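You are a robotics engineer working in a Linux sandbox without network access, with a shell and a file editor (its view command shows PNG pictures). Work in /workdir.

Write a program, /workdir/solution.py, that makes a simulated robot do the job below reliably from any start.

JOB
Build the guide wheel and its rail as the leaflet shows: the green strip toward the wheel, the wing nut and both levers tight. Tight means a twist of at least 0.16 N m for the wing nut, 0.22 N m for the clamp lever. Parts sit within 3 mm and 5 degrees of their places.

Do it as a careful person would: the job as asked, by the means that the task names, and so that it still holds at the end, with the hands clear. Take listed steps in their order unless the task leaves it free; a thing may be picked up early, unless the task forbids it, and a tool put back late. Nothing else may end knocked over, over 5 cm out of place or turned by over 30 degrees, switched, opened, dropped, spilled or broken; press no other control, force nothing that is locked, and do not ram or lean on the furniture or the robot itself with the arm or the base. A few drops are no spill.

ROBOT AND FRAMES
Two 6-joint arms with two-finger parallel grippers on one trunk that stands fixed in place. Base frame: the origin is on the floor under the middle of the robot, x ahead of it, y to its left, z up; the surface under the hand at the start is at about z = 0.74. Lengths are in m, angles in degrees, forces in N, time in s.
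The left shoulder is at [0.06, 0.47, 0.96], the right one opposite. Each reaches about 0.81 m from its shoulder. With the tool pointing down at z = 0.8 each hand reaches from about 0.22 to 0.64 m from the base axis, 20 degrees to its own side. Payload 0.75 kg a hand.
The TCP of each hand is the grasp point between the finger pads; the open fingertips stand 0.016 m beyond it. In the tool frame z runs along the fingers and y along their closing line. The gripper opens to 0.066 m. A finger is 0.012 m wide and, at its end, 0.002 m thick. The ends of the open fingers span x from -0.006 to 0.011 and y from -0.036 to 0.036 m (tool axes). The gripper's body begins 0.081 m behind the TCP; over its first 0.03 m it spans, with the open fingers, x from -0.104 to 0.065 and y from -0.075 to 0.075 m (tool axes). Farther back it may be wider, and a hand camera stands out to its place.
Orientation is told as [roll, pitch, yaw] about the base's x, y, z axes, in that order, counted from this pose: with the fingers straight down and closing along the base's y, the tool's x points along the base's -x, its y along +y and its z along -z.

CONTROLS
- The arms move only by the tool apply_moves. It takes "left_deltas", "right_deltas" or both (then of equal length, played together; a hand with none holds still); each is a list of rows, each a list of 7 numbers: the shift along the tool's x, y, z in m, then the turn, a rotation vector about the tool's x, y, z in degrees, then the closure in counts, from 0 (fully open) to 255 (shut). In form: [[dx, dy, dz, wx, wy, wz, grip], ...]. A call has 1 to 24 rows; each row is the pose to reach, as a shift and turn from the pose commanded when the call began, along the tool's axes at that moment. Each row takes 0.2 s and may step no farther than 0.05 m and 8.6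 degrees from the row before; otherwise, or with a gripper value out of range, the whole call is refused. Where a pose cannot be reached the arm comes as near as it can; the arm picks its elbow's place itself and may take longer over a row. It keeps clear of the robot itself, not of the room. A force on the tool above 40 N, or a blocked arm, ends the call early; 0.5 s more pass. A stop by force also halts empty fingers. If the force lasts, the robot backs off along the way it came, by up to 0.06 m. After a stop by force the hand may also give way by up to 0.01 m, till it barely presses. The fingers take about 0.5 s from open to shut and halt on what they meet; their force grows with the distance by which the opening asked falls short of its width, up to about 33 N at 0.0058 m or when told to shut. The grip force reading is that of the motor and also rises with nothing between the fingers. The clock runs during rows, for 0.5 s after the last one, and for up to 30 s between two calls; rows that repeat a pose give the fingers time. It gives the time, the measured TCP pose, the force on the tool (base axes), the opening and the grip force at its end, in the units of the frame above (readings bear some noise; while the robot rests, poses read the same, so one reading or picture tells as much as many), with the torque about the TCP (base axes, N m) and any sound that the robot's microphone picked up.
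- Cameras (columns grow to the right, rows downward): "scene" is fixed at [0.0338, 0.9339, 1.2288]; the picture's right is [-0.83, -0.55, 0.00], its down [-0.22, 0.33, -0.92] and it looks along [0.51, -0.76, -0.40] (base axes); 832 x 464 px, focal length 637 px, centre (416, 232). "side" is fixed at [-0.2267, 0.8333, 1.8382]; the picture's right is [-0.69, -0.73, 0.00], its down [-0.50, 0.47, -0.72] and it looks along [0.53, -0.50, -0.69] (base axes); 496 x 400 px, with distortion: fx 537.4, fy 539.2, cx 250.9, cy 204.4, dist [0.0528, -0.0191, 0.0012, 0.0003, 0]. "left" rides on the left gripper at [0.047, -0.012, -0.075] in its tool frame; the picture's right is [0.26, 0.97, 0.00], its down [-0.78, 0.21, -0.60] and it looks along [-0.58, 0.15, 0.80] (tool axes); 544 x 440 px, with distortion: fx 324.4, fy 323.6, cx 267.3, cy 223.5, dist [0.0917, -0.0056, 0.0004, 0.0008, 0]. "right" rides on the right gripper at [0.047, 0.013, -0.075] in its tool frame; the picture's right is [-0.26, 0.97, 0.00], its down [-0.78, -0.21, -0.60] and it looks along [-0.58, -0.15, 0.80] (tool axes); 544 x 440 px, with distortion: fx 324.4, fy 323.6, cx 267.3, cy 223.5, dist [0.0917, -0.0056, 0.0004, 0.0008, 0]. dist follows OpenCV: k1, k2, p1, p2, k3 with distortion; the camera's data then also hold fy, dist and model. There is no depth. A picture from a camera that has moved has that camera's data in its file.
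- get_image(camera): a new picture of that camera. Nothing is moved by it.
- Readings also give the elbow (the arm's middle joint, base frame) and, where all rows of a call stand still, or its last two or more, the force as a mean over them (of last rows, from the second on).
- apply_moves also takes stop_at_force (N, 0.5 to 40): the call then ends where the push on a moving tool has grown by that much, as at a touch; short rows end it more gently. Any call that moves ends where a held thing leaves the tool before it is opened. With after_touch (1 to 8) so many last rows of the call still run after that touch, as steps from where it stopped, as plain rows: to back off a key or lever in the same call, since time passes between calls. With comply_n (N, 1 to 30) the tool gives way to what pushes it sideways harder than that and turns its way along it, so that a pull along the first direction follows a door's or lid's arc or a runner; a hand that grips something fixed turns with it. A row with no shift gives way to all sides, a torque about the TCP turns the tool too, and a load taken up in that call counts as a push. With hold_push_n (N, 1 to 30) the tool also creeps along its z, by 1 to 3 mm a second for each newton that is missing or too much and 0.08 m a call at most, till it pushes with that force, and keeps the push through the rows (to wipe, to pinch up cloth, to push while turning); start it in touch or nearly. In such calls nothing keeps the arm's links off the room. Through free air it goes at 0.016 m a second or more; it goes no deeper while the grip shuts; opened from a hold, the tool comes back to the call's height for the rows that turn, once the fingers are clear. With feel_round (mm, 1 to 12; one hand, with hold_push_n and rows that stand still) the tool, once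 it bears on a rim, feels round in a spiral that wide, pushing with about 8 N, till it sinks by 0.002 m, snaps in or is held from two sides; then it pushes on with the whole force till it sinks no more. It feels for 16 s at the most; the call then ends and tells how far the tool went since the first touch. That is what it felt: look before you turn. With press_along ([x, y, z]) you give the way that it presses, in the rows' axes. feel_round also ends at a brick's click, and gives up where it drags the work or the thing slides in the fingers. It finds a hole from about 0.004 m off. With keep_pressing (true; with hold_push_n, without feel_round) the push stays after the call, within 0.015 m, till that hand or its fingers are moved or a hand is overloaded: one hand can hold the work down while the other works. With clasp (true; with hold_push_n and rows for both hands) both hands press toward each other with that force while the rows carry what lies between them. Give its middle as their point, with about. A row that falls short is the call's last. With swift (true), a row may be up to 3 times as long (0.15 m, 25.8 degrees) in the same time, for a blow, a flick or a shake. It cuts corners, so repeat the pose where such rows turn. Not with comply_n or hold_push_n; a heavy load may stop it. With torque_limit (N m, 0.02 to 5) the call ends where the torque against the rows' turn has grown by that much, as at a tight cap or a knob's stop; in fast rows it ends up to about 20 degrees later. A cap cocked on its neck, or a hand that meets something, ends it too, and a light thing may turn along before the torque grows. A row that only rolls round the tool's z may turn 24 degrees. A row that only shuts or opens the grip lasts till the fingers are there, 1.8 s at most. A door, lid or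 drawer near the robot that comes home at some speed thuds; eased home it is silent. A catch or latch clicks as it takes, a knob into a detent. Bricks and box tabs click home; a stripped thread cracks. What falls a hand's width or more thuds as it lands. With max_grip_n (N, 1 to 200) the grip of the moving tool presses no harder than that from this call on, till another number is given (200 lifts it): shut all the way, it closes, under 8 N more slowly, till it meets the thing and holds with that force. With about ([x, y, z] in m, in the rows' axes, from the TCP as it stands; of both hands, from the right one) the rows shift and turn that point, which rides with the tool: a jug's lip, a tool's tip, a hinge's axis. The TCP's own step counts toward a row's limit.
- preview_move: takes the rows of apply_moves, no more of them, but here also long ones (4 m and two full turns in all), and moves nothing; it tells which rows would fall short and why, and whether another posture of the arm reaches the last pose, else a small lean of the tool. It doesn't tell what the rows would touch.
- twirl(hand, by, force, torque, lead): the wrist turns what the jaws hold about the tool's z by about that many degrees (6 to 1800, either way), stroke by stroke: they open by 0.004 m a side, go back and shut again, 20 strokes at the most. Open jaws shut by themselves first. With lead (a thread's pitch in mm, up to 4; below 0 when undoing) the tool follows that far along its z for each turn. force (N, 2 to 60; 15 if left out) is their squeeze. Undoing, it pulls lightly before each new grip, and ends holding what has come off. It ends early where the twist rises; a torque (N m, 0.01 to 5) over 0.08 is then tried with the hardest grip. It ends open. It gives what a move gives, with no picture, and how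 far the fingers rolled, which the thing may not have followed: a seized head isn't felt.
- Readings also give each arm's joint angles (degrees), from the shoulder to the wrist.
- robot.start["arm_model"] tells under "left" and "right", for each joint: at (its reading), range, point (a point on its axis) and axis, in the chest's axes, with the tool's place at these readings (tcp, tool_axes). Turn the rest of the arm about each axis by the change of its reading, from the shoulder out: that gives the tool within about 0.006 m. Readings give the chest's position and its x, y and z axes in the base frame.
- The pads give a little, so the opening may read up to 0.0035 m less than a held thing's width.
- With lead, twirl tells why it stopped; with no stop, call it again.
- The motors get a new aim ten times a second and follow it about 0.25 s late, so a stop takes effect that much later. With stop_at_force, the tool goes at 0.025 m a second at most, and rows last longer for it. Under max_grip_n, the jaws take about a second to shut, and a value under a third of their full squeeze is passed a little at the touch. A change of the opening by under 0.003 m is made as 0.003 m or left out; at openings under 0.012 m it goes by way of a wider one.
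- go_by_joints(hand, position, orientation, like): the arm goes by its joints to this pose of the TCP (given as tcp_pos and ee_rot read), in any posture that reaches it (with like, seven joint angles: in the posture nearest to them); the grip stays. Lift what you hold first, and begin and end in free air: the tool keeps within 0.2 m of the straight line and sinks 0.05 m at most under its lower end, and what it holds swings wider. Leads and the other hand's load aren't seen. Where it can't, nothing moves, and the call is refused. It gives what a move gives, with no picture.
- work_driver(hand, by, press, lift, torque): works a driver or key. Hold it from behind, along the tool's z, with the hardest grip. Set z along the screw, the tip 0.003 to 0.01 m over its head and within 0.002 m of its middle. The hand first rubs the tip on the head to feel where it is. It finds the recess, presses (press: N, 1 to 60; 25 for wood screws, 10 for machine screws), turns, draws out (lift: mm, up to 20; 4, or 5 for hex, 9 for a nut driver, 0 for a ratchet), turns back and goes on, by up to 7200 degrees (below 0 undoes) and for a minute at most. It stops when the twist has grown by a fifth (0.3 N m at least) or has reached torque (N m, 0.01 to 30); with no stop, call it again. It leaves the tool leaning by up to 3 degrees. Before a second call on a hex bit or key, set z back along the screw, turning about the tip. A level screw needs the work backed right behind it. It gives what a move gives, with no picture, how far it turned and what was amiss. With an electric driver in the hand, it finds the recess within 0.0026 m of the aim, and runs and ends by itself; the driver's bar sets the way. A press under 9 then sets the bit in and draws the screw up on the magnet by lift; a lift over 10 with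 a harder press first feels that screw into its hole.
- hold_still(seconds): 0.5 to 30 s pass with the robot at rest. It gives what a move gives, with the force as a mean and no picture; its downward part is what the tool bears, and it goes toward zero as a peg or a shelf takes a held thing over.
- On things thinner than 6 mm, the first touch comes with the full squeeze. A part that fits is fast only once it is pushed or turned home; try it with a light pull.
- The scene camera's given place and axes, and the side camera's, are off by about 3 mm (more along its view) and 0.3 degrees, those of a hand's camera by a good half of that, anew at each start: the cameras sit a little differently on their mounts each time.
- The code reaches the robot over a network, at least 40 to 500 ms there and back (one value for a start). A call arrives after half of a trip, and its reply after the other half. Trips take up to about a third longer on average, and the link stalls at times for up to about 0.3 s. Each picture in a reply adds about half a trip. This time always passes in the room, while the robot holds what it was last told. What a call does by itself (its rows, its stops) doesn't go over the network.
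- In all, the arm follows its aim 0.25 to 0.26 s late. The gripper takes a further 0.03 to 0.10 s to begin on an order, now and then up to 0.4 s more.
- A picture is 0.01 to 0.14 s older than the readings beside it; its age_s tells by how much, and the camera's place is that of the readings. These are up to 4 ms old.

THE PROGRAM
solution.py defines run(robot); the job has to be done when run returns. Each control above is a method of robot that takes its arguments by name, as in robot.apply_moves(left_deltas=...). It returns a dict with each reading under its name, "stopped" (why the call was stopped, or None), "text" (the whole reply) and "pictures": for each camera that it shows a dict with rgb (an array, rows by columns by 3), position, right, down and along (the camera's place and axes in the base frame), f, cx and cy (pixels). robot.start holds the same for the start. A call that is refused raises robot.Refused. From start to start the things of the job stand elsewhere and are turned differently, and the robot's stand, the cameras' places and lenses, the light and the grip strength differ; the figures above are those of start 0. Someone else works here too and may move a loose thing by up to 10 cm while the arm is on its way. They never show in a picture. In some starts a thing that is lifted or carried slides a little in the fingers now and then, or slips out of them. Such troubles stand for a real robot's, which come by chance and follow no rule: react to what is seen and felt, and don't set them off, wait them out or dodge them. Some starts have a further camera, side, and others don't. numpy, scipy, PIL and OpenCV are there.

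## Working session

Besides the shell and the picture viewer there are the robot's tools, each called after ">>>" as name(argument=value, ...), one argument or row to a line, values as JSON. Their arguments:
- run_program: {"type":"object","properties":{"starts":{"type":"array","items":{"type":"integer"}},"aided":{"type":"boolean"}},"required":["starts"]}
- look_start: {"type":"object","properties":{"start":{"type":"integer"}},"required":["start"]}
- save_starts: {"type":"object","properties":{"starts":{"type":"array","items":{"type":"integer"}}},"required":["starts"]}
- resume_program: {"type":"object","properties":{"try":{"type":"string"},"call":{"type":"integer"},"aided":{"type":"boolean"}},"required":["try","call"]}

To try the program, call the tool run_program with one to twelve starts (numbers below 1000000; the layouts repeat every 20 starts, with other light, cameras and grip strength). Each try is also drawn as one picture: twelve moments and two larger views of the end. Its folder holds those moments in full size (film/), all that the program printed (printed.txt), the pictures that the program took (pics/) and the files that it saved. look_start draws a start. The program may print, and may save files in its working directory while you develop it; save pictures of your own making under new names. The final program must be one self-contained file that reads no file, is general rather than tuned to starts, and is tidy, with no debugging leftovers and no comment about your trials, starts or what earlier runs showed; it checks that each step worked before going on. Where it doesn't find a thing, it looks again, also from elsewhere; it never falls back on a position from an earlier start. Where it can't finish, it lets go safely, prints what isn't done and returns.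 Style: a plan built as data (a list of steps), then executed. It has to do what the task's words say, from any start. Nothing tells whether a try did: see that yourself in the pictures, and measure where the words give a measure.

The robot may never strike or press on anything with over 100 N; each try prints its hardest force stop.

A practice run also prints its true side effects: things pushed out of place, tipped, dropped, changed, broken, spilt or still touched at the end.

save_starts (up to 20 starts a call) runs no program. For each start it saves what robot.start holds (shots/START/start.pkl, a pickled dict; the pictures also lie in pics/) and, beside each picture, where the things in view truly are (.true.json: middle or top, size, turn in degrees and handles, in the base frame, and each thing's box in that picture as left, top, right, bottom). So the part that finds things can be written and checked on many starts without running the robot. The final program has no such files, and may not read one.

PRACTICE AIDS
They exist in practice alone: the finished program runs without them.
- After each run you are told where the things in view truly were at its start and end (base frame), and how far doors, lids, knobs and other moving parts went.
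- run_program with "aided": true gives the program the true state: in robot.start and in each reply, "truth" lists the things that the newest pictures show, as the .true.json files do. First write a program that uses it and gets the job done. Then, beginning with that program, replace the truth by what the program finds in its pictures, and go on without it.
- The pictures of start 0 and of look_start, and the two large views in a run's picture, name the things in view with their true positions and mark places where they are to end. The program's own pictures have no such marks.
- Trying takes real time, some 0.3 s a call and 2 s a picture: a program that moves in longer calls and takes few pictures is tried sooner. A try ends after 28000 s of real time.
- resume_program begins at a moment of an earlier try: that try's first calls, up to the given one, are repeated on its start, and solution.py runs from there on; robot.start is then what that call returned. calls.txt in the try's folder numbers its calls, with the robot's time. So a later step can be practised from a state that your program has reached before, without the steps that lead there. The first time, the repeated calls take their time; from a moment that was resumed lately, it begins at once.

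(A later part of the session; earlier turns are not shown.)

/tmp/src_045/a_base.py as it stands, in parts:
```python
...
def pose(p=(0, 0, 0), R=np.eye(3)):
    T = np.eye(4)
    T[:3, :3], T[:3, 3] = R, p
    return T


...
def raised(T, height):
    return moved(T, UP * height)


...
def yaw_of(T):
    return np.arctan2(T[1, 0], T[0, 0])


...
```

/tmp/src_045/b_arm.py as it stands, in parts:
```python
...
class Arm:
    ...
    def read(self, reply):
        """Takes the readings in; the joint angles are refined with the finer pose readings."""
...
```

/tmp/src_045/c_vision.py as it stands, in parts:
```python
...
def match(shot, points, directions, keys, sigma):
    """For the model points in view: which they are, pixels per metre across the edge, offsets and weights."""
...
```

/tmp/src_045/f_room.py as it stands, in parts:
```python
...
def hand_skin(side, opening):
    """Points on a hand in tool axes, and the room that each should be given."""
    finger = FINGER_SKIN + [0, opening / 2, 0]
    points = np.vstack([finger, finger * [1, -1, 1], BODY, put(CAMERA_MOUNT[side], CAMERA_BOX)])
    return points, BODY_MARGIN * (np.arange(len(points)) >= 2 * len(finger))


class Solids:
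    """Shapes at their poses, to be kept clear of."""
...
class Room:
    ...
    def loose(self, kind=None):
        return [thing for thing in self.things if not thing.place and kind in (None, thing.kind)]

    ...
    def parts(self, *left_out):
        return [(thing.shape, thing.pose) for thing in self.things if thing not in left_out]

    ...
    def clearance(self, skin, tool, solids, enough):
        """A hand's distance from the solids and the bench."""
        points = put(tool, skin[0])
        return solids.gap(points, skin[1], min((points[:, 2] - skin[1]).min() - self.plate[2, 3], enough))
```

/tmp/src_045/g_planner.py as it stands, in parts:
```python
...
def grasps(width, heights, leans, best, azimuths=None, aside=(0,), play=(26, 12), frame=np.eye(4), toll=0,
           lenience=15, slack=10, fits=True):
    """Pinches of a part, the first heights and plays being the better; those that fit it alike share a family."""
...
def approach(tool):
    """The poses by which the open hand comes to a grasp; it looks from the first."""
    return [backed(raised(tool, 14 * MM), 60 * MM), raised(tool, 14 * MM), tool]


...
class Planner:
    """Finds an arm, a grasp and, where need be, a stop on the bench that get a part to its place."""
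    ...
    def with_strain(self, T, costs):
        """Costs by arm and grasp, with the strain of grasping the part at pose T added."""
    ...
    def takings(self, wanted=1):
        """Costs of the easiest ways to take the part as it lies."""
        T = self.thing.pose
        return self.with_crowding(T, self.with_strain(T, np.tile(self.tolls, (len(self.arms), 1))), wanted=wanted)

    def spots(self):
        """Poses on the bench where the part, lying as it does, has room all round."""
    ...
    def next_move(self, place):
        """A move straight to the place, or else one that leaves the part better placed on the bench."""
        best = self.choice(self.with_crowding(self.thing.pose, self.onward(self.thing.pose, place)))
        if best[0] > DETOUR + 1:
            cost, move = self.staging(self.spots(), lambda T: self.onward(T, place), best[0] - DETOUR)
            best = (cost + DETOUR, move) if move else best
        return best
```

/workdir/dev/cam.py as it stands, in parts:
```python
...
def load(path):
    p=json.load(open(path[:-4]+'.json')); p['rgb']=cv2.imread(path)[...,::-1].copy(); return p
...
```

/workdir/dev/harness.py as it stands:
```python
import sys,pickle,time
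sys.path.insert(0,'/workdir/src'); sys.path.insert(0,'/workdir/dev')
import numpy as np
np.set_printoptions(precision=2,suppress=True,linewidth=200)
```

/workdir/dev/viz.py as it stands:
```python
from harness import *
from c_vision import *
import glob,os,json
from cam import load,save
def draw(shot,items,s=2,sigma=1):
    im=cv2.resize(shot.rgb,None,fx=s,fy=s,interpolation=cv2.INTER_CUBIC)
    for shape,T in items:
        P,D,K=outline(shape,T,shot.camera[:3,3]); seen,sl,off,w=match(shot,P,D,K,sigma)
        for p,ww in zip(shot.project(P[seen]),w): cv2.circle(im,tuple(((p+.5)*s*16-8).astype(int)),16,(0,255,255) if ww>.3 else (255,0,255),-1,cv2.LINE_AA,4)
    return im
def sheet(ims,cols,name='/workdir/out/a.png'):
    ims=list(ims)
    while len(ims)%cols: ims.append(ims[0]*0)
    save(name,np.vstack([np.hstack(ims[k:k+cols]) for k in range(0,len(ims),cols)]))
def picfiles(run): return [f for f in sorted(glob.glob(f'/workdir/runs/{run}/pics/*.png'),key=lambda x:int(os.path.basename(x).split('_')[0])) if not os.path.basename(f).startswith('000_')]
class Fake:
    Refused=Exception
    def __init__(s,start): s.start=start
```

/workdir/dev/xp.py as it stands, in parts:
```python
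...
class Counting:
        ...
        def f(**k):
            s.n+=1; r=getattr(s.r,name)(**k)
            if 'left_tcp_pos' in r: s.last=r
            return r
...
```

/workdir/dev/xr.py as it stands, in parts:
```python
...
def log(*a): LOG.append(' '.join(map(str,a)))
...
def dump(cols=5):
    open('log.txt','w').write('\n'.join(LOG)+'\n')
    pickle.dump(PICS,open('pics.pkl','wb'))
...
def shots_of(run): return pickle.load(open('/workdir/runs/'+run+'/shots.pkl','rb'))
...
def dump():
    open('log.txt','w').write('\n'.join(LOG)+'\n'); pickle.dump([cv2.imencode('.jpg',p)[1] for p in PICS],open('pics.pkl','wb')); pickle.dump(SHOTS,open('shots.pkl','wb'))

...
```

>>> resume_program(
  try="045_start36",
  call=281,
)

```text
start 36: the program ran to its end; ended at 383 s after 46 calls; force stops 2, the hardest at 40 N; side effects: gw disc is still touched; picture: runs/046_start36/film.png
truly, at the start (base frame, m): bronze bush middle [0.362, -0.051, 0.747], turned -101.0 degrees; wheel disc middle [0.368, 0.131, 0.765], turned 31.0 degrees; wheel tyre middle [0.56, 0.182, 0.758], turned 91.0 degrees; wheel hub middle [0.665, 0.362, 0.759], turned 121.0 degrees; ball bearing middle [0.343, -0.412, 0.748], turned 55.0 degrees; black spacer middle [0.564, 0.43, 0.746], turned 164.0 degrees; guide rail middle [0.562, -0.275, 0.748], turned 179.0 degrees; post sleeve middle [0.334, -0.512, 0.761], turned -92.0 degrees; post sleeve middle [0.41, -0.395, 0.761], turned 86.0 degrees; wing nut middle [0.416, 0.282, 0.752], turned -88.0 degrees; clamp lever middle [0.459, -0.553, 0.752], turned -90.0 degrees; clamp lever middle [0.641, -0.423, 0.752], turned 14.0 degrees
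truly, at the end (base frame, m): bronze bush middle [0.48, -0.06, 0.771], turned -124.0 degrees; wheel disc middle [0.371, 0.14, 0.765], turned 32.0 degrees; wheel tyre middle [0.56, 0.182, 0.758], turned 91.0 degrees; wheel hub middle [0.665, 0.362, 0.759], turned 121.0 degrees; ball bearing middle [0.343, -0.412, 0.748], turned 55.0 degrees; black spacer middle [0.564, 0.43, 0.746], turned 164.0 degrees; guide rail middle [0.562, -0.275, 0.748], turned 179.0 degrees; post sleeve middle [0.334, -0.512, 0.761], turned -92.0 degrees; post sleeve middle [0.41, -0.395, 0.761], turned 86.0 degrees; wing nut middle [0.416, 0.282, 0.752], turned -88.0 degrees; clamp lever middle [0.459, -0.553, 0.752], turned -90.0 degrees; clamp lever middle [0.641, -0.423, 0.752], turned 14.0 degrees; leaflet middle [0.778, 0.022, 0.873], turned -91.0 degrees
3 q [ 58.86 -36.87  33.36] c-q [-2.32 -1.04 -0.64] tau [4.86 2.65 0.8 ] F 7 z 790
-0.6 -0.3 q [ 58.86 -37.33  33.5 ] c-q [-2.92 -0.89 -0.78] tau [6.22 2.78 0.44] F 11 z 792
-0.6 -0.3 q [ 58.76 -37.35  33.3 ] c-q [-3.43 -1.17 -0.58] tau [8.37 3.47 0.29] F 16 z 794
-0.6 -0.3 q [ 58.73 -37.5   33.38] c-q [-3.99 -1.31 -0.65] tau [ 9.38  2.92 -0.4 ] F 22 z 795
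-0.6 -0.3 q [ 58.74 -38.25  33.43] c-q [-4.61 -0.87 -0.71] tau [ 8.84  0.85 -1.7 ] F 32 z 800
halt
-0.5 +0.0 q [ 58.71 -38.39  33.15] c-q [-3.09 -0.81 -0.76] tau [6.82 3.37 0.72] F 11 z 802
-0.5 +0.0 q [ 58.7  -38.41  32.8 ] c-q [-3.59 -0.79 -0.42] tau [ 7.    1.76 -0.44] F 19 z 803
-0.5 +0.0 q [ 58.68 -38.43  32.8 ] c-q [-4.06 -0.77 -0.42] tau [ 8.32  2.7  -0.38] F 19 z 804
+0.0 +0.4 q [ 58.58 -38.34  32.78] c-q [-3.96 -0.46 -0.4 ] tau [ 6.82 -1.18 -2.94] F 34 z 804
+0.0 +0.4 q [ 58.53 -37.6   32.46] c-q [-3.92 -0.8  -0.07] tau [ 5.6  -2.54 -3.28] F 38 z 800
+0.0 +0.4 q [ 58.53 -37.48  32.58] c-q [-3.91 -0.52 -0.19] tau [ 6.02 -1.81 -3.21] F 34 z 799
+0.0 +0.4 q [ 58.52 -37.12  32.88] c-q [-3.9  -0.48 -0.49] tau [ 7.01 -0.44 -2.39] F 30 z 796
+0.0 +0.4 q [ 58.47 -36.54  32.67] c-q [-3.86 -0.66 -0.29] tau [ 7.36 -0.47 -2.41] F 32 z 793
+0.0 -0.5 q [ 58.46 -36.57  32.78] c-q [-3.85 -1.13 -0.39] tau [ 8.12  2.2  -0.68] F 21 z 793
+0.0 -0.5 q [ 58.36 -36.97  32.87] c-q [-3.75 -1.23 -0.48] tau [8.49 3.28 0.07] F 17 z 797
+0.0 -0.5 q [ 58.35 -37.55  32.98] c-q [-3.73 -1.15 -0.6 ] tau [8.38 3.24 0.24] F 17 z 801
+0.0 -0.5 q [ 58.31 -37.66  32.87] c-q [-3.7  -1.54 -0.49] tau [ 8.27  2.58 -0.16] F 20 z 803
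+0.6 +0.0 q [ 58.32 -37.75  32.68] c-q [-3.1  -1.45 -0.29] tau [ 6.41  1.36 -0.56] F 19 z 803
+0.6 +0.0 q [ 58.33 -37.89  32.75] c-q [-2.51 -1.31 -0.37] tau [5.86 3.59 1.01] F 9 z 804
+0.6 +0.0 q [ 58.32 -37.94  32.68] c-q [-1.9  -1.26 -0.3 ] tau [4.06 2.55 0.87] F 6 z 805
+0.6 +0.0 q [ 58.31 -37.96  32.69] c-q [-1.3  -1.24 -0.3 ] tau [2.96 3.88 2.22] F 12 z 805
+0.6 +0.0 q [ 58.5  -37.89  32.57] c-q [-0.89 -1.31 -0.18] tau [3.65 5.06 2.77] F 18 z 802
+0.6 +0.0 q [ 59.05 -37.95  32.17] c-q [-0.84 -1.25  0.21] tau [1.19 1.8  1.11] F 6 z 797
-3.0 -1.0 q [ 59.16 -39.35  32.96] c-q [-3.95 -0.85 -0.58] tau [ 7.8   2.38 -0.23] F 19 z 804
halt
+2.0 +0.7 q [ 59.51 -39.35  32.78] c-q [-1.01 -0.8  -0.62] tau [3.66 5.04 2.76] F 18 z 800
+2.0 +0.7 q [ 60.51 -39.01  32.31] c-q [-0.01 -0.44 -0.14] tau [-3.98 -0.83  0.65] F 11 z 787
-3.0 +0.0 q [ 60.45 -38.91  32.39] c-q [-2.94 -0.54 -0.23] tau [ 2.24 -3.2  -2.93] F 29 z 787
```

```bash
cd /workdir; head -12 runs/046_start36/printed.txt; grep -E "^(lift|settle|come_to)" runs/045_start3[0147]/log.txt | grep -E "^runs/045_start3.*lift" | sed 's/ T \[[^]]*\]//; s/  */ /g' | cut -c10-170 | head -40
```

```text
start q [ 58.86 -36.24  32.89] c-q [-0.52 -0.77 -0.17] tau [-1.66  0.25  0.82] F 7 z 786
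model [ 0.   -1.39 -0.48 -0.03 -0.12  0.  ] [0.1  0.94 0.42 0.15 0.22 0.15]
load [ 0.   -2.57 -1.07 -0.11 -0.57  0.  ]
-0.6 -0.3 q [ 58.86 -36.25  32.89] c-q [-1.12 -1.07 -0.17] tau [2.52 4.01 2.17] F 15 z 786
-0.6 -0.3 q [ 58.85 -36.54  33.41] c-q [-1.72 -1.08 -0.68] tau [4.8 4.4 2. ] F 11 z 787
-0.6 -0.3 q [ 58.86 -36.87  33.36] c-q [-2.32 -1.04 -0.64] tau [4.86 2.65 0.8 ] F 7 z 790
-0.6 -0.3 q [ 58.86 -37.33  33.5 ] c-q [-2.92 -0.89 -0.78] tau [6.22 2.78 0.44] F 11 z 792
-0.6 -0.3 q [ 58.76 -37.35  33.3 ] c-q [-3.43 -1.17 -0.58] tau [8.37 3.47 0.29] F 16 z 794
-0.6 -0.3 q [ 58.73 -37.5   33.38] c-q [-3.99 -1.31 -0.65] tau [ 9.38  2.92 -0.4 ] F 22 z 795
-0.6 -0.3 q [ 58.74 -38.25  33.43] c-q [-4.61 -0.87 -0.71] tau [ 8.84  0.85 -1.7 ] F 32 z 800
halt
-0.5 +0.0 q [ 58.71 -38.39  33.15] c-q [-3.09 -0.81 -0.76] tau [6.82 3.37 0.72] F 11 z 802
start30/log.txt:lift r n211 t277 tcp [ 488.4 -370.9 788. ] err [-0.7 0.2 -2. ] [0.1 0.6 0.3] F [0.9, 2.3, -8.3] w 0.031 part [ 488.1 -371.3 27.2]
start30/log.txt:lift r n264 t360 tcp [421. 40.8 807.5] err [-0. 0.5 1.1] [-0.3 -0.1 0.4] F [3.9, 3.1, -9.9] w 0.0183 part [385.6 67.6 30.4]
start30/log.txt:lift l n296 t418 tcp [468.3 298.8 812.8] err [ 0.9 -1.8 -0.8] [-0.2 0.1 0. ] F [1.2, -0.4, -14.5] w 0.0316 part [468.2 299.1 28.4]
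start30/log.txt:lift r n341 t494 tcp [ 579. -297.8 807.7] err [-0.1 1.5 0.8] [ 0.2 -0.2 0.1] F [9.8, 0.1, -9.2] w 0.018 part [ 535.1 -303.8 30.2]
start30/log.txt:lift l n389 t567 tcp [637. 391. 815.1] err [4.2 0.8 2.6] [ 0.1 -0.1 0.2] F [-4.8, 0.1, 0.7] w 0.0 STOP stopped in row 4 (left hand): the held thi
start30/log.txt:lift l n434 t622 tcp [643.7 393.3 809.4] err [ 0.4 -0.1 -3. ] [ 0.1 0.2 -0. ] F [0.6, -0.3, -8.9] w 0.0499 part [643.4 393.4 26.3]
start30/log.txt:lift r n473 t684 tcp [ 350.8 -393.6 795.7] err [-1.2 0.9 0.4] [0.2 0. 0.1] F [1.1, -0.5, -8.2] w 0.031 part [ 350.8 -394.3 29.6]
start30/log.txt:lift l n514 t751 tcp [631.7 212.2 789.4] err [-0.4 0.9 -0.5] [0.2 0.3 0.2] F [4.7, -2.9, -8.0] w 0.0226 part [628.4 213.5 28.6]
start30/log.txt:lift l n552 t807 tcp [317. 367.7 788.3] err [-1.1 0. -1.6] [0.4 0.6 0. ] F [-0.7, 0.3, -8.2] w 0.0223 part [315.7 369.3 27.5]
start30/log.txt:lift r n807 t1188 tcp [ 429.2 -412.6 802.7] err [-0.4 0.6 -1.4] [0.2 0.2 0.2] F [-0.8, 0.3, -9.4] w 0.0319 part [ 428. -414.4 27.8]
start30/log.txt:lift l n843 t1248 tcp [367.7 -47. 805.4] err [ 0.9 -2.4 1.8] [-0.4 -0.2 -0.2] F [4.8, -8.7, -7.5] w 0.0319 part [368.6 -47.6 31. ]
start30/log.txt:lift r n887 t1316 tcp [ 758.5 -334.1 800.2] err [-1.9 -0.6 -3.2] [ 0. 0.4 -0. ] F [15.2, 3.3, -9.5] w 0.0322 part [ 759.9 -333.8 25.9]
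start30/log.txt:lift r n932 t1387 tcp [ 503.6 -200.5 787.3] err [-4.2 -2. -4.1] [-0.2 0.2 0.2] F [2.9, 2.2, -11.1] w 0.0347 part [ 503.1 -196.4 25.5]
start30/log.txt:lift r n1045 t1606 tcp [ 622.2 -439.8 788.8] err [-1.4 0.1 -2.4] [-0. 0.2 -0. ] F [7.2, 1.8, -7.1] w 0.031 part [ 621.5 -454.4 44.6]
start30/log.txt:lift l n1082 t1684 tcp [349.5 89.2 788.8] err [-1.3 0.9 -3. ] [ 0.1 -0.1 -0. ] F [5.1, -10.8, -6.8] w 0.031 part [358.9 104. 44.8]
start30/log.txt:lift r n1336 t2040 tcp [ 477.8 -518.1 788.9] err [-1.3 0.9 -2.9] [ 0.3 0. -0. ] F [7.4, -2.2, -8.6] w 0.031 part [ 491.1 -511.4 45.1]
start31/log.txt:lift l n245 t376 tcp [332.9 -25.5 784. ] err [-0.3 2.5 -5. ] [0.5 0.1 0.3] F [6.5, -12.4, -8.9] w 0.031 part [333.7 -25.8 23.8]
start31/log.txt:lift r n283 t449 tcp [ 356.4 -226.9 787.5] err [-0.4 1.7 -1.9] [-0.2 0.5 0.2] F [1.8, 1.4, -12.1] w 0.0346 part [ 351.9 -228.2 27.4]
start31/log.txt:lift l n315 t518 tcp [388. 220. 812.5] err [ 0.8 0.2 -1.2] [ 0.4 0. -0. ] F [2.6, -2.9, -14.8] w 0.0317 part [388.3 220.7 28. ]
start31/log.txt:lift l n359 t600 tcp [626.6 183.2 802.6] err [ 0.8 0.5 -2.8] [0. 0.1 0.3] F [2.8, -1.2, -10.9] w 0.0176 part [624.8 227.7 26.5]
start31/log.txt:lift l n400 t670 tcp [688. 377. 810.7] err [ 1.9 -0.1 -1.3] [0. 0.1 0.1] F [3.3, -0.4, -9.8] w 0.0511 part [689.5 376.7 27.5]
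start31/log.txt:lift r n438 t758 tcp [ 463.8 -373.5 795.5] err [ 0.4 0.5 -0.1] [ 0.2 -0.2 0.3] F [7.7, 3.2, -8.4] w 0.0299 part [ 462.3 -372.4 28.6]
start31/log.txt:lift l n475 t831 tcp [505.5 473. 786.6] err [ 0. 0.3 -2.2] [-0.1 0.2 0.2] F [0.7, -1.0, -8.6] w 0.0223 part [503.6 471.4 26.5]
start31/log.txt:lift l n515 t903 tcp [366.4 408. 784.8] err [-0.7 -0.2 -3.5] [ 0. 0.8 -0. ] F [1.1, -0.2, -7.9] w 0.0223 part [366.9 407.1 25.2]
start31/log.txt:lift r n763 t1302 tcp [ 540.2 -432. 810.9] err [-0.6 -0.1 -1.3] [ 0.1 0.3 -0. ] F [12.8, 3.4, -7.1] w 0.0313 part [ 539.7 -434.4 27.5]
start31/log.txt:lift r n798 t1371 tcp [ 270.5 -268.4 802.2] err [-0.6 -0. -0.7] [-0.1 0.4 0.1] F [-0.1, 0.6, -8.5] w 0.032 part [ 270.7 -268.8 28.1]
start31/log.txt:lift r n839 t1443 tcp [ 394.8 -536.2 788.9] err [-1.7 0.4 -1.7] [ 0.1 0.3 -0.4] F [2.1, -0.5, -12.3] w 0.0346 part [ 398.7 -537.9 28.5]
start31/log.txt:lift r n939 t1662 tcp [ 603.3 -507.8 790.2] err [-0.6 0.1 -1.5] [ 0. 0.1 -0. ] F [10.7, -1.8, -9.5] w 0.031 part [ 617.9 -506.5 47.5]
start31/log.txt:lift r n999 t1808 tcp [ 475.1 -493.8 786.9] err [-1.5 0.7 -2.9] [0.1 0.5 0.1] F [17.2, -0.5, -8.1] w 0.031 part [ 460.6 -495.1 45.9]
start31/log.txt:lift r n1114 t2102 tcp [ 387.6 -437.8 790.3] err [-0.6 -0.4 -3.2] [0. 0.8 0.2] F [11.7, 1.5, -8.3] w 0.031 part [ 370.9 -440.9 46.6]
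start31/log.txt:lift r n1400 t2598 tcp [ 543.5 -313.5 787.9] err [-0.9 -0.4 -3.1] [-0.3 0.6 -0.1] F [1.1, 0.4, -7.5] w 0.0306 part [ 528.2 -299.4 44.6]
start31/log.txt:lift r n1428 t2650 tcp [ 327.7 -280.3 784.8] err [-3. -2.7 -4.7] [-0.9 0.9 0.1] F [3.8, 2.6, -7.5] w 0.031 part [ 316.3 -293.2 43.1]
start34/log.txt:lift r n197 t222 tcp [ 544.5 -395.7 784.5] err [-2. 0.4 -4.7] [0.1 0.3 0.1] F [19.2, -0.7, -8.9] w 0.0308 part [ 543.8 -394.1 25.3]
start34/log.txt:lift l n236 t290 tcp [408. 338.2 819. ] err [ 3.5 -1.6 4.7] [-0.3 -0.7 -0.1] F [0.6, 0.5, -8.5] w 0.0216 part [407.9 337.7 35. ]
start34/log.txt:lift l n265 t323 tcp [408.1 337.7 814.3] err [ 2.5 0.3 -0.4] [0.4 0.2 0.2] F [0.8, -0.1, -15.1] w 0.0317 part [407.6 337.8 29.8]
start34/log.txt:lift l n312 t389 tcp [638.8 360.8 808.7] err [0.7 0.2 0.2] [ 0. -0.2 0.2] F [9.7, -3.5, -8.2] w 0.0183 part [622.6 402. 30.5]
start34/log.txt:lift l n359 t449 tcp [623.1 557.4 813.2] err [ 0.9 -1.3 -1.1] [0.1 0.1 0.2] F [4.1, 0.0, -9.7] w 0.051 part [623.4 557.4 29. ]
start34/log.txt:lift r n402 t509 tcp [ 686.3 -178.2 799.9] err [2.4 0.7 4. ] [ 0.1 -0.5 0.1] F [21.7, 9.5, -7.5] w 0.0301 part [ 685.7 -178.7 33.9]
start34/log.txt:lift l n440 t559 tcp [521.2 590.4 788.5] err [-0.8 -0.2 -2.6] [-0.1 0.2 -0.1] F [6.0, 1.6, -7.5] w 0.0227 part [518.8 588.4 27.3]
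start34/log.txt:lift l n473 t607 tcp [459.4 515.6 788.1] err [-0.9 0.9 -1.7] [0.2 0.4 0.3] F [0.0, 0.4, -7.9] w 0.0224 part [458.2 514.4 28.2]
```

```bash
cd /workdir/dev; cat > lifts.py <<'E'
from xr import *
import re
rows=[]
for run in sorted(glob.glob('/workdir/runs/04[245]_start*')):
    run=os.path.basename(run); L=open(f'/workdir/runs/{run}/log.txt').read().split('\n'); S=shots_of(run)
    for a,b in zip(L,L[1:]):
        m=re.match(r'lift\s+(\w) .*err \[(.*?)\] .* F \[(.*?)\]',a); n=re.match(r'\s+see \d+ s(\d+) hold (\w+)',b)
        if m and n:
            d=S[int(n[1])]; sh=np.array([.06,.47*(1 if d['side']=='left' else -1)]); F=np.array(eval(m[3])); r=np.linalg.norm(d['tool'][:2,3]-sh)
            rows.append((n[2],r,d['q'][2]/DEG,np.linalg.norm(F),float(m[2].split()[2]),F[2],run))
pickle.dump(rows,open('/tmp/lifts.pkl','wb'))
for k in ('disc','rail','tyre','hub'):
    print(k,' '.join('%.2f/%.0f:%.0f(%.0f)'%r[1:5] for r in sorted(rows,key=lambda r:r[1]) if r[0]==k))
print('rest',' '.join('%.2f/%.0f:%.0f(%.0f)'%r[1:5] for r in sorted(rows,key=lambda r:r[1]) if r[0] not in('disc','rail','tyre','hub') and r[1]>.6))
E
python3 lifts.py; cd ../runs; grep -h -E "STOP.*(force|blocked)" 045_start*/log.txt -H | grep -v start36 | sed 's/ T \[[^]]*\]//; s/  */ /g; s/STOP.*/STOP/' | cut -c10-150
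```

```text
disc 0.29/40:15(-1) 0.29/40:14(-2) 0.31/36:15(-1) 0.32/35:14(-0) 0.34/17:13(0) 0.34/33:13(-0) 0.35/35:14(-1) 0.36/35:15(-1) 0.36/35:15(-2) 0.37/35:15(-0) 0.39/32:14(-1) 0.39/33:16(-1) 0.40/28:15(0) 0.40/32:14(1) 0.41/0:15(-2) 0.41/14:15(-1) 0.42/15:14(-2) 0.44/10:15(-1) 0.47/-15:20(-2) 0.48/-15:18(-1) 0.48/-19:14(-1) 0.49/11:13(0) 0.52/-19:22(-1) 0.54/3:15(0) 0.54/-31:17(-4) 0.64/-37:39(-24)
rail 0.34/34:14(-2) 0.34/30:12(-2) 0.38/27:12(-2) 0.45/5:13(-1) 0.45/-4:12(-3) 0.47/11:17(-6) 0.48/-12:13(-4) 0.48/-12:12(-3) 0.48/4:12(-2) 0.49/4:12(0) 0.50/-1:20(-2) 0.51/-23:12(-2) 0.51/-24:12(-3) 0.52/-30:12(-4) 0.52/-30:20(-6) 0.53/-34:11(-4) 0.58/-28:13(-1)
tyre 0.47/-8:12(-3) 0.55/-25:13(1) 0.56/1:11(-0) 0.57/-27:10(-2) 0.57/-26:22(-2) 0.57/-4:11(-0) 0.58/-6:18(-11) 0.58/-7:12(-0) 0.59/-8:13(0) 0.60/-14:12(0) 0.60/-14:14(-0) 0.60/-10:10(-1) 0.60/-13:12(-2) 0.61/-11:11(-1) 0.62/-17:10(-2) 0.62/-15:10(0) 0.63/-20:11(1) 0.63/-20:11(-1) 0.64/-24:11(-3) 0.64/-22:21(-1) 0.66/-28:24(0) 0.68/-36:15(2) 0.69/-33:25(-3) 0.73/-47:25(-4) 0.73/-47:28(-3)
hub 0.29/39:9(-1) 0.48/14:9(-1) 0.48/14:9(-2) 0.48/14:9(-2) 0.50/9:9(-2) 0.51/-14:10(-4) 0.52/4:10(-2) 0.55/-1:9(-1) 0.56/-2:9(-0) 0.57/-6:11(-1) 0.59/-11:11(0) 0.59/-12:9(-3) 0.59/-14:9(-1) 0.60/-14:12(1) 0.61/-22:10(3) 0.62/-21:9(-0) 0.64/-30:10(-1) 0.67/-50:10(2) 0.67/-33:15(-7) 0.68/-45:10(-0)
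rest 0.60/-11:15(-5) 0.60/-21:12(2) 0.61/-21:8(0) 0.62/-41:14(-2) 0.63/-34:10(-0) 0.63/-26:13(-1) 0.63/-39:24(-6) 0.63/-27:10(-1) 0.63/-41:25(-3) 0.64/-40:8(3) 0.64/-35:10(-5) 0.64/-36:11(4) 0.65/-37:9(2) 0.66/-47:18(-6) 0.67/-38:22(-4) 0.67/-37:9(-4) 0.67/-45:9(-3) 0.67/-47:8(-2) 0.68/-42:9(0) 0.68/-34:9(-4) 0.68/-41:23(-5) 0.68/-38:27(-8) 0.69/-42:10(-10) 0.69/-41:20(-4) 0.69/-42:9(-5) 0.69/-43:25(4) 0.69/-37:22(-2) 0.71/-43:17(-2) 0.71/-46:30(6) 0.71/-46:26(-3) 0.71/-41:18(-3) 0.72/-44:29(2)
20/log.txt:go travel l n1083 [-26. 53. -59. -1. 59. 1.] [0.68 0.17 1.06] |F| 23 STOP
20/log.txt:crank_round l n1157 t1815 tcp [660.6 123.5 911.1] err [ 4.2 -2.8 51. ] [-1.8 -3. 0. ] F [-7.7, 5.2, 6.9] w 0.0 STOP
20/log.txt:crank_round r n1545 t2394 tcp [601.6 -32.6 851.1] err [-8. -5.6 -2.8] [-1.6 2.5 -0.3] F [11.8, 10.6, 0.9] w 0.0 STOP
20/log.txt:crank_round r n1562 t2421 tcp [602.7 -30.3 851.1] err [-9.4 -3.7 -2.9] [-1.6 2.3 0.3] F [11.8, 8.9, 1.0] w 0.0 STOP
22/log.txt:crank_round r n1411 t1856 tcp [495.5 -71.9 853.8] err [ 4.1 -20.2 0.9] [-1.6 0.9 -0.7] F [0.7, 1.8, 1.4] w 0.0 STOP
22/log.txt:crank_round r n1429 t1878 tcp [492.3 -68.2 853.1] err [ 1.5 -15.1 -0. ] [-1.6 1.2 -0.3] F [5.7, 3.6, 1.4] w 0.0 STOP
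27/log.txt:crank_round r n1350 t2270 tcp [500.8 -70.3 852.5] err [ 6.9 -16.3 2. ] [-1.3 0.7 -0.6] F [4.4, 2.0, 1.5] w 0.0 STOP
27/log.txt:crank_round r n1368 t2301 tcp [496.5 -64.7 851. ] err [ 1.6 -13.5 0.2] [-1.5 1.1 -0.4] F [3.4, 1.3, 1.8] w 0.0 STOP
30/log.txt:crank_round r n1513 t2286 tcp [ 550.3 -104.4 852. ] err [ 0.1 -14.5 -0.7] [-1.7 1.3 -0.3] F [2.7, 1.3, 0.1] w 0.0 STOP
30/log.txt:crank_round r n1533 t2315 tcp [ 549.2 -100.2 851.9] err [ -2. -11.5 -0.6] [-1.5 1.5 -0.6] F [-0.9, -1.4, 0.6] w 0.0 STOP
30/log.txt:crank_round r n1539 t2321 tcp [551.3 -98.7 855.2] err [ -2.7 -12.9 2.7] [-1.3 1.6 -1. ] F [9.8, 8.7, 5.0] w 0.0 STOP
30/log.txt:crank_round r n1555 t2346 tcp [550.6 -98.6 852.8] err [ -2.5 -11.7 0.3] [-1.5 1.8 -0.5] F [-2.1, -1.9, 2.8] w 0.0 STOP
30/log.txt:crank_round r n1561 t2352 tcp [550.9 -96. 855.4] err [ -5.1 -11.8 2.9] [-1.5 1.7 -1.5] F [12.5, 9.7, 5.6] w 0.0 STOP
31/log.txt:start_thread r n954 t1708 tcp [528.5 57.9 829.5] err [ 0.4 -0.5 -4.9] [-0.3 0. 0.3] F [-11.0, -16.8, 3.0] w 0.0302 STOP
31/log.txt:crank_round l n1335 t2484 tcp [513.5 94.1 852.1] err [-17.9 -9.9 1.4] [ 0.5 1.7 -1.5] F [6.2, -5.2, 0.7] w 0.0 STOP
31/log.txt:crank_round l n1355 t2517 tcp [514.5 96.4 844.9] err [-26.1 -7. -5.9] [ 1.3 2.7 -0.5] F [12.7, -10.5, -1.4] w 0.0 STOP
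31/log.txt:crank_round l n1367 t2532 tcp [520.2 88.2 858.8] err [-32. -11.7 8.2] [ 1.3 3. -1.7] F [11.0, -8.4, 5.9] w 0.0 STOP
31/log.txt:crank_round r n1629 t2982 tcp [ 494. -185.3 849.7] err [ 4. -24.9 -0.4] [-1.7 1.6 -1.7] F [-2.3, -2.0, -0.3] w 0.0 STOP
31/log.txt:crank_round r n1646 t3010 tcp [ 493.4 -184.5 849.7] err [ 3.2 -24.5 -1.4] [-1.6 1.1 -1.6] F [1.7, 0.0, 0.9] w 0.0 STOP
33/log.txt:go travel l n535 [-11. 54. -36. -41. 29. 52.] [0.72 0.28 1.18] |F| 17 STOP
34/log.txt:crank_round r n1568 t2085 tcp [576.9 31.9 848. ] err [-18.3 13.2 -3.8] [-0.9 1.3 1.6] F [3.2, 3.6, -1.0] w 0.0 STOP
35/log.txt:crank_round r n1744 t2921 tcp [551.6 -71.7 854. ] err [ 6.1 -16.2 1.4] [-1.4 1.3 -0.7] F [0.4, 0.6, 0.7] w 0.0 STOP
35/log.txt:crank_round r n1759 t2947 tcp [547.2 -66.7 853.2] err [ 1.5 -11.5 0.5] [-1.5 1.2 -0.2] F [0.2, 0.1, 0.4] w 0.0 STOP
35/log.txt:crank_round r n1767 t2957 tcp [552.1 -58. 848.2] err [ -5.6 -17.7 -4.6] [-2.7 3.1 -1.6] F [1.8, 2.5, 2.3] w 0.0 STOP
35/log.txt:crank_round r n1783 t2984 tcp [550.6 -56.1 851.7] err [ -2.2 -11.3 -1.3] [-1.4 1.8 -0.7] F [-4.8, -3.8, 0.0] w 0.0 STOP
35/log.txt:crank_round r n1791 t2993 tcp [551.2 -46.3 854.8] err [-10.5 -8.7 1.8] [-2.3 3.1 -1. ] F [2.8, 2.5, 1.7] w 0.0 STOP
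37/log.txt:go travel r n1014 [ 28. 47. -52. 22. 74. -65.] [ 0.55 -0.13 1.18] |F| 24 STOP
37/log.txt:crank_round r n1602 t2318 tcp [551.7 -73.5 851.5] err [ 4.8 -17.4 0.2] [-1.6 1.5 -0.9] F [1.0, -0.7, 0.6] w 0.0 STOP
37/log.txt:crank_round r n1622 t2345 tcp [546.7 -66.6 850.6] err [ -2. -13. -0.5] [-2. 2.3 -0.1] F [-1.8, -1.6, -0.3] w 0.0 STOP
```

```bash
cd /workdir/dev; ./st 045_start39 6 0 60 "PLAN|see|TROUBLE|find|glance" | head -12; cat > q39.py <<'E'
from pt import *
n,c=pickle.load(open('/workdir/runs/045_start39/s05.pkl','rb')); room=c.room
d=shots_of('045_start39')[-1]; hub,=room.loose('hub'); hub.pose=[T for k,T,_ in d['things'] if k=='hub'][0]; print(hub.pose[:3,3],room.leaflet[:3,3],yaw_of(room.leaflet)/DEG)
P=Planner(room,c.arms,hub); T=hub.pose
costs=P.with_strain(T,np.tile(P.tolls,(2,1)))
out=[]
for a,row in zip(P.arms,costs):
    for j in np.flatnonzero(np.isfinite(row)):
        g=P.grasps[j]; skin=hand_skin(a.side,g.opening); worst=[]
        for n,s in [('fix',Solids([(FIXTURES,room.plate)])),('leaf',Solids([(LEAFLET,room.leaflet)])),('self',Solids([(hub.shape,T)])),('parts',Solids(room.parts(hub)))]:
            worst.append((min(room.clearance(skin,raised(t,3*MM),s,.006) for t in approach(T@g.hold)),n))
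        out.append((min(worst)[0],a.side,j,row[j],g.width,g.opening,[(round(w*1e3,1),n) for w,n in sorted(worst)[:2]],np.degrees(np.arccos(-(T@g.hold)[2,2]))))
out.sort(key=lambda o:-o[0])
print(len(out))
for o in out[:25]: print(o[1:3],'cost %.1f w %.0f o %.0f'%(o[3],o[4]*1e3,o[5]*1e3),[(float(a),b) for a,b in o[6]],'lean %.0f'%o[7])
print(P.takings().min(), P.next_move(WHEEL[3])[0], len(list(P.spots())))
E
python3 q39.py
```

```text
PLAN hub axle 1.1 ('left', (38, 40, 0, None), 52, False)
 glance s61 1 0.00
 see 21 s62 lying hub 0.75/155 [-0.2 -0.2 -0.1] [0.5 -0.6 0.9] at [723.1 307.4 741.6] yaw -1
 see 22 s63 lying hub 0.04/211 [-0. -0. 0.2] [-0.2 0.3 0.1] at [722.9 307.7 741.7] yaw -0
TROUBLE n399 put the hub on the axle the hub is not where it was < check_lying:24 come_to:69 take:97 fetch:182 thread:245
 find hub 0.67*0.66 [776. 253. 741.] yaw -0
PLAN hub axle inf None
TROUBLE n418 put the hub on the axle there is no way to move the hub < make_room:169 fetch:180 thread:245 attempt:74
 find hub 0.69*0.70 [776. 253. 741.] yaw -1
PLAN hub axle inf None
TROUBLE n436 put the hub on the axle there is no way to move the hub < make_room:169 fetch:180 thread:245 attempt:74
 find hub 0.69*0.69 [776. 253. 741.] yaw 1Traceback (most recent call last):
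  File "/workdir/dev/q39.py", line 3, in <module>
    d=shots_of('045_start39')[-1]; hub,=room.loose('hub'); hub.pose=[T for k,T,_ in d['things'] if k=='hub'][0]; print(hub.pose[:3,3],room.leaflet[:3,3],yaw_of(room.leaflet)/DEG)
                                                                    ~~~~~~~~~~~~~~~~~~~~~~~~~~~~~~~~~~~~~~~~^^^
IndexError: list index out of range
```

```bash
cd /workdir/dev; sed -i 's/hub.pose=\[T for k,T,_ in d\[.things.\] if k==.hub.\]\[0\]/hub.pose=pose([.776,.253,.741])/' q39.py; python3 q39.py
```

```text
[0.78 0.25 0.74] [ 0.78 -0.06  0.74] 9.0
0
inf inf 108
```

```bash
cd /workdir/dev; ./st 045_start26 15 0 400 "PLAN|see|TROUBLE|find|glance|lift|SOUND|carry" | grep -v "find [^l]" | head -50; echo; ./st 045_start33 11 0 100 "PLAN|see|TROUBLE|find|glance|lift|SOUND|carry|jaws"| head -30
```

```text
PLAN lever left 5.0 ('right', False, 30, array([302., 39., 757.]))
 glance s150 1 0.00
 glance s151 1 0.32
 see 92 s152 lying lever 0.58/127 [-0.1 -0.2 0.] [-0.3 0.2 -0.1] at [364.9 -513.8 757.4] yaw 89
 see 93 s153 lying lever 0.44/171 [-1.1 1.6 -0.7] [-0. 0.3 1.3] at [364.8 -513.5 758.7] yaw 89
lift r n968 t1712 tcp [384.8 -512.6 791.2] err [-1.2 0.7 -1.2] [0.1 0.6 0.1] F [-1.9, -0.9, -8.2] w313 part [363.6 -512.7 46.9]
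 see 94 s154 hold lever 0.09/123 [0.2 14.3 -2.6] [3.2 -0.2 -2.7] at [367.1 -512.8 784.5] yaw 88 #9 of [6 3 10 1 8 4 2 7 4 11]
TROUBLE n970 start the left lever the lever is not seen well in the fingers < check_hold:38 take:101 shift:131 fetch:185 start_thread:30
carry r n971 t1723 tcp [348.5 -232.5 804.3] err [37.6 -287.5 12.] [0. 0.1 -30.5] F [-6.2, -7.2, 0.7] w303 part [330.2 -243.1 59.8]
carry r n972 t1729 tcp [316. 13.2 834.7] err [5.1 -41.8 42.3] [-0.1 -0.1 -4.6] F [-7.7, -16.6, 0.7] w303 part [304.1 -4.4 90.3]
carry r n973 t1732 tcp [311.7 56.2 794.6] err [0.7 1.3 2.3] [0.1 0.2 0.3] F [0.8, 3.1, 5.1] w303 part [301.3 37.8 50.2]
 see 95 s155 hold lever 0.09/121 [-11.5 7. -2.] [1.9 2.6 -3.4] at [303.3 40.5 786.7] yaw 149 #9 of [8 4 11 3 6 4 3 8 3 11]
 see 96 s156 lying lever 0.04/122 [0.2 0.1 1.3] [2.6 1.1 0.1] at [310.8 47.2 758.] yaw 150
TROUBLE n983 start the left lever the lever is not where it was < check_lying:24 lay:128 put_down:22 free_hands:36 recover:57
 find lever 0.42*0.13 [301. 35. 757.] yaw 146
 find lever 0.86*0.70 [290. -448. 757.] yaw 79
 find lever 0.38*0.13 [299. 39. 757.] yaw 144
 find lever 0.41*0.09 [307. 80. 757.] yaw 20
PLAN lever left 5.8 ('right', (10, 60, 0, -90), 32, array([302., 174., 757.]))
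 see 97 s204 lying lever 0.72/119 [-1. -1. 0.2] [0.1 -0.2 0.7] at [290.3 -447.8 757.5] yaw 79
 see 98 s205 lying lever 0.50/146 [-1.4 0.6 0.2] [0. 0.2 0.7] at [290.3 -447.6 758.1] yaw 79
lift r n1200 t2055 tcp [305.5 -449.7 788.3] err [-1.3 0.3 -2.7] [-0.2 0.3 0.] F [8.0, -0.1, -7.2] w309 part [289.1 -446.9 46.1]
 see 99 s206 hold lever 0.51/120 [-0.4 0.4 -0.2] [0.9 0. 0.2] at [289.7 -447. 786.4] yaw 79
carry r n1203 t2067 tcp [301.3 -86.5 838.7] err [2.6 -244.7 49.4] [-1. 0.7 36.5] F [-6.9, -6.9, 3.1] w309 part [294.5 -72.4 96.6]
carry r n1204 t2073 tcp [300.1 140.2 920.4] err [1.3 -18. 131.1] [-0.1 0.3 2.7] F [-8.6, -18.6, -2.7] w306 part [302.3 155.8 178.5]
carry r n1205 t2076 tcp [299. 158.3 787.3] err [0.2 0.1 -2.1] [0.1 0. -0.1] F [1.4, 3.1, 3.5] w306 part [301.9 173.7 45.5]
 see 100 s207 hold lever 0.40/113 [0.9 -0.9 -0.4] [0.1 -0.1 -0.5] at [302. 173.5 784.2] yaw -12
 see 101 s208 lying lever 0.62/116 [-2. 0.4 0.2] [2.1 -0. -0.2] at [304.5 174.9 756.8] yaw -11
PLAN lever left 1.7 ('left', (10, 60, 0, -90), 32, False)
 glance s209 1 1.00
 find lever 0.81*0.73 [304. 176. 757.] yaw -11
 find lever 0.36*0.14 [298. 36. 757.] yaw 142
 find lever 0.40*0.17 [302. 36. 757.] yaw 147
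TROUBLE n1409 start the left lever something has been moved < glance:167 take:94 fetch:182 start_thread:30 attempt:74
 find lever 0.87*0.66 [305. 175. 757.] yaw -11
 find lever 0.54*0.17 [330. 38. 757.] yaw -146
 find lever 0.82*0.73 [305. 176. 757.] yaw -11
 find lever 0.37*0.15 [295. 34. 757.] yaw 140
 find lever 0.41*0.10 [307. 83. 757.] yaw 18
PLAN lever left 1.8 ('left', (10, 60, 0, -90), 32, False)

 glance s116 1 0.00
 glance s117 1 0.20
 see 50 s118 lying lever 0.49/96 [0.3 -1.7 -1.] [-0.2 -0.6 0.3] at [363.6 -95.4 756.5] yaw -46
jaws r n787 t1008 tcp [360.8 -147.9 832.7] err [0.5 -0.1 -0.7] [-0.1 0.1 0.1] F [-0.1, 1.3, 3.5] w349 
 see 51 s119 lying lever 0.34/164 [-0.2 0.6 0.2] [0. 0.4 0.2] at [363.6 -95. 756.7] yaw -46
jaws r n793 t1015 tcp [359.6 -147.2 760.1] err [0.2 0.5 0.4] [0. -0. 0.1] F [-7.9, -8.1, 2.2] w079 
lift r n794 t1017 tcp [358.9 -148.4 787.7] err [-0.7 -1.2 -2.9] [-0.3 0.3 -0.1] F [0.7, 0.2, -8.5] w079 part [363.3 -96. 44.]
 see 52 s120 hold lever 0.02/126 [0.6 0. -0.] [0. 0.2 -4.7] at [363.5 -95.5 779.8] yaw -46 #5 of [1 2 1 1 0 2 0 1 1 1]
TROUBLE n796 make way for the rail the lever is not seen well in the fingers < check_hold:38 take:101 shift:131 lay_aside:145 clear_way:161
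carry r n797 t1027 tcp [316.5 -41.8 794.] err [-0. 0.5 3.9] [0.2 -0.2 0.2] F [1.5, 2.7, 3.9] w079 part [269. -64.2 50.4]
carry r n798 t1028 tcp [316.4 -42.3 790.7] err [-0.2 -0. 0.6] [0.2 -0.2 0.1] F [0.3, 1.6, 4.5] w079 part [268.8 -64.7 47.1]
 see 53 s121 hold lever 0.01/126 [-0.1 0.2 -0.1] [-0.2 0.2 -4.8] at [268.4 -64.9 781.2] yaw 74 #5 of [2 2 1 2 1 2 1 1 0 2]
jaws r n804 t1037 tcp [317.9 -39.6 769.8] err [-0.4 -0.1 0.3] [-0.1 0. 0.] F [1.5, 1.7, 0.6] w191 part [270.4 -62. 25.5]
jaws r n806 t1041 tcp [317.6 -41.8 841.2] err [-0.9 -0.4 -2.2] [-0.3 0.3 -0.2] F [4.1, 5.9, -4.7] w659 
 see 54 s122 lying lever 0.02/98 [0.4 0.1 -1.1] [2. 1.9 0.1] at [272.8 -59.8 757.3] yaw 73
TROUBLE n808 make way for the rail the lever is not where it was < check_lying:24 lay:128 put_down:22 free_hands:36 recover:57
 find lever 0.83*0.59 [266. -46. 756.] yaw 54
 glance s126 1 0.04
 glance s127 1 0.00
 see 55 s128 lying lever 0.48/125 [1.3 -0.3 0.3] [-0.9 -0.2 0.6] at [265.1 -46. 757.] yaw 55
jaws r n842 t1097 tcp [286.1 -48.4 833.9] err [-0.2 0.5 -0.5] [0.1 0. -0.] F [2.6, 2.1, 3.8] w562 
 see 56 s129 lying lever 0.41/159 [-0.1 0.3 -0.1] [-0.1 0.6 0.1] at [265. -45.4 757.] yaw 54
jaws r n848 t1103 tcp [280.9 -54.9 760.8] err [0.2 1.1 -0.7] [0.1 0. 0.2] F [-2.3, -5.1, 3.7] w302 
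lift r n849 t1105 tcp [280.5 -56.1 785.8] err [-0.4 -1.1 -4.8] [-0.6 0.4 0.1] F [-0.1, 0.1, -8.9] w302 part [265.2 -45.8 41.9]
 see 57 s130 hold lever 0.52/129 [0.3 1.3 -0.5] [0.1 0.2 0.7] at [265.4 -45.3 783.1] yaw 54
carry r n852 t1115 tcp [339.3 -296.1 800.6] err [-49.8 213.7 9.2] [0.4 0.4 -14.1] F [9.2, 7.5, -5.4] w302 part [321.8 -290.1 57.3]
carry r n853 t1119 tcp [388.5 -509. 790.5] err [-0.6 0.8 -0.9] [0.1 0.4 -0.1] F [-8.9, 0.5, 3.4] w302 part [370.1 -507.4 47.2]
 see 58 s131 hold lever 0.55/129 [-0.3 0.2 0.1] [-0. -0. 0.2] at [370.3 -507.6 787.4] yaw 84
jaws r n859 t1129 tcp [389.7 -510.2 759.5] err [0.7 0. -0.1] [0.1 -0.2 0.3] F [3.7, -0.4, 0.7] w403 part [371.3 -508.9 15.8]
jaws r n861 t1133 tcp [387.1 -502. 830.5] err [-0.9 0.2 -2.6] [-0.1 0.3 -0.1] F [-3.1, -0.7, -0.7] w659 
```

```bash
cd /workdir/dev; python3 - <<'E'
import pickle,cv2,numpy as np
from viz import sheet
ims=[]
for run,idx in (('045_start26',[93,94,95,96]),('045_start33',[51,52,53,54])):
    P=pickle.load(open(f'/workdir/runs/{run}/pics.pkl','rb')); ims+=[cv2.resize(cv2.imdecode(P[i],1),None,fx=.75,fy=.75,interpolation=cv2.INTER_AREA) for i in idx]
sheet(ims,4)
E
./st 045_start33 12 0 400 "PLAN|see|TROUBLE|find|glance|lift|SOUND|carry" | grep -v "find [^s]" | head -12
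```

```text
PLAN sleeve left 2.8 ('right', (28, 20, 0, None), 33, array([320., -49., 739.]))
 glance s133 1 0.00
 glance s134 1 0.04
 see 60 s135 lying sleeve 0.53/103 [-0. 0. -0.4] [-0.9 0.3 -0.] at [519.4 -365.9 738.8] yaw -0
 see 61 s136 lying sleeve 0.57/141 [-0.1 -0.1 1.3] [0.3 0.3 -0.3] at [519.7 -365.6 738.5] yaw 1
lift r n885 t1172 tcp [519.8 -366.9 801.6] err [-1.6 -0.5 -1.9] [-0. 0.5 -0.3] F [-0.2, 0.2, -9.8] w32 part [517.7 -366.7 27.1]
 see 62 s137 hold sleeve 0.57/104 [0.1 -0. -0.] [0.3 -0.1 -0.2] at [518. -366.7 767.5] yaw 1
carry r n888 t1178 tcp [490.3 -315.4 825.8] err [169.5 -266.9 22.2] [0.1 -0. -50.] F [-3.6, 0.2, 0.4] w STOP stopped in row 6 (right hand): the held thing left the t
TROUBLE n889 put a sleeve on the left stud stopped in row 6 (right hand): the held thing left the tool; the commanded pose is now the measured one < move:255 send:26
 find sleeve 0.52*0.14 [498. -302. 739.] yaw 0
 find sleeve 0.86*0.67 [305. -479. 739.] yaw 0
 find sleeve 0.47*0.16 [502. -302. 739.] yaw 0
```

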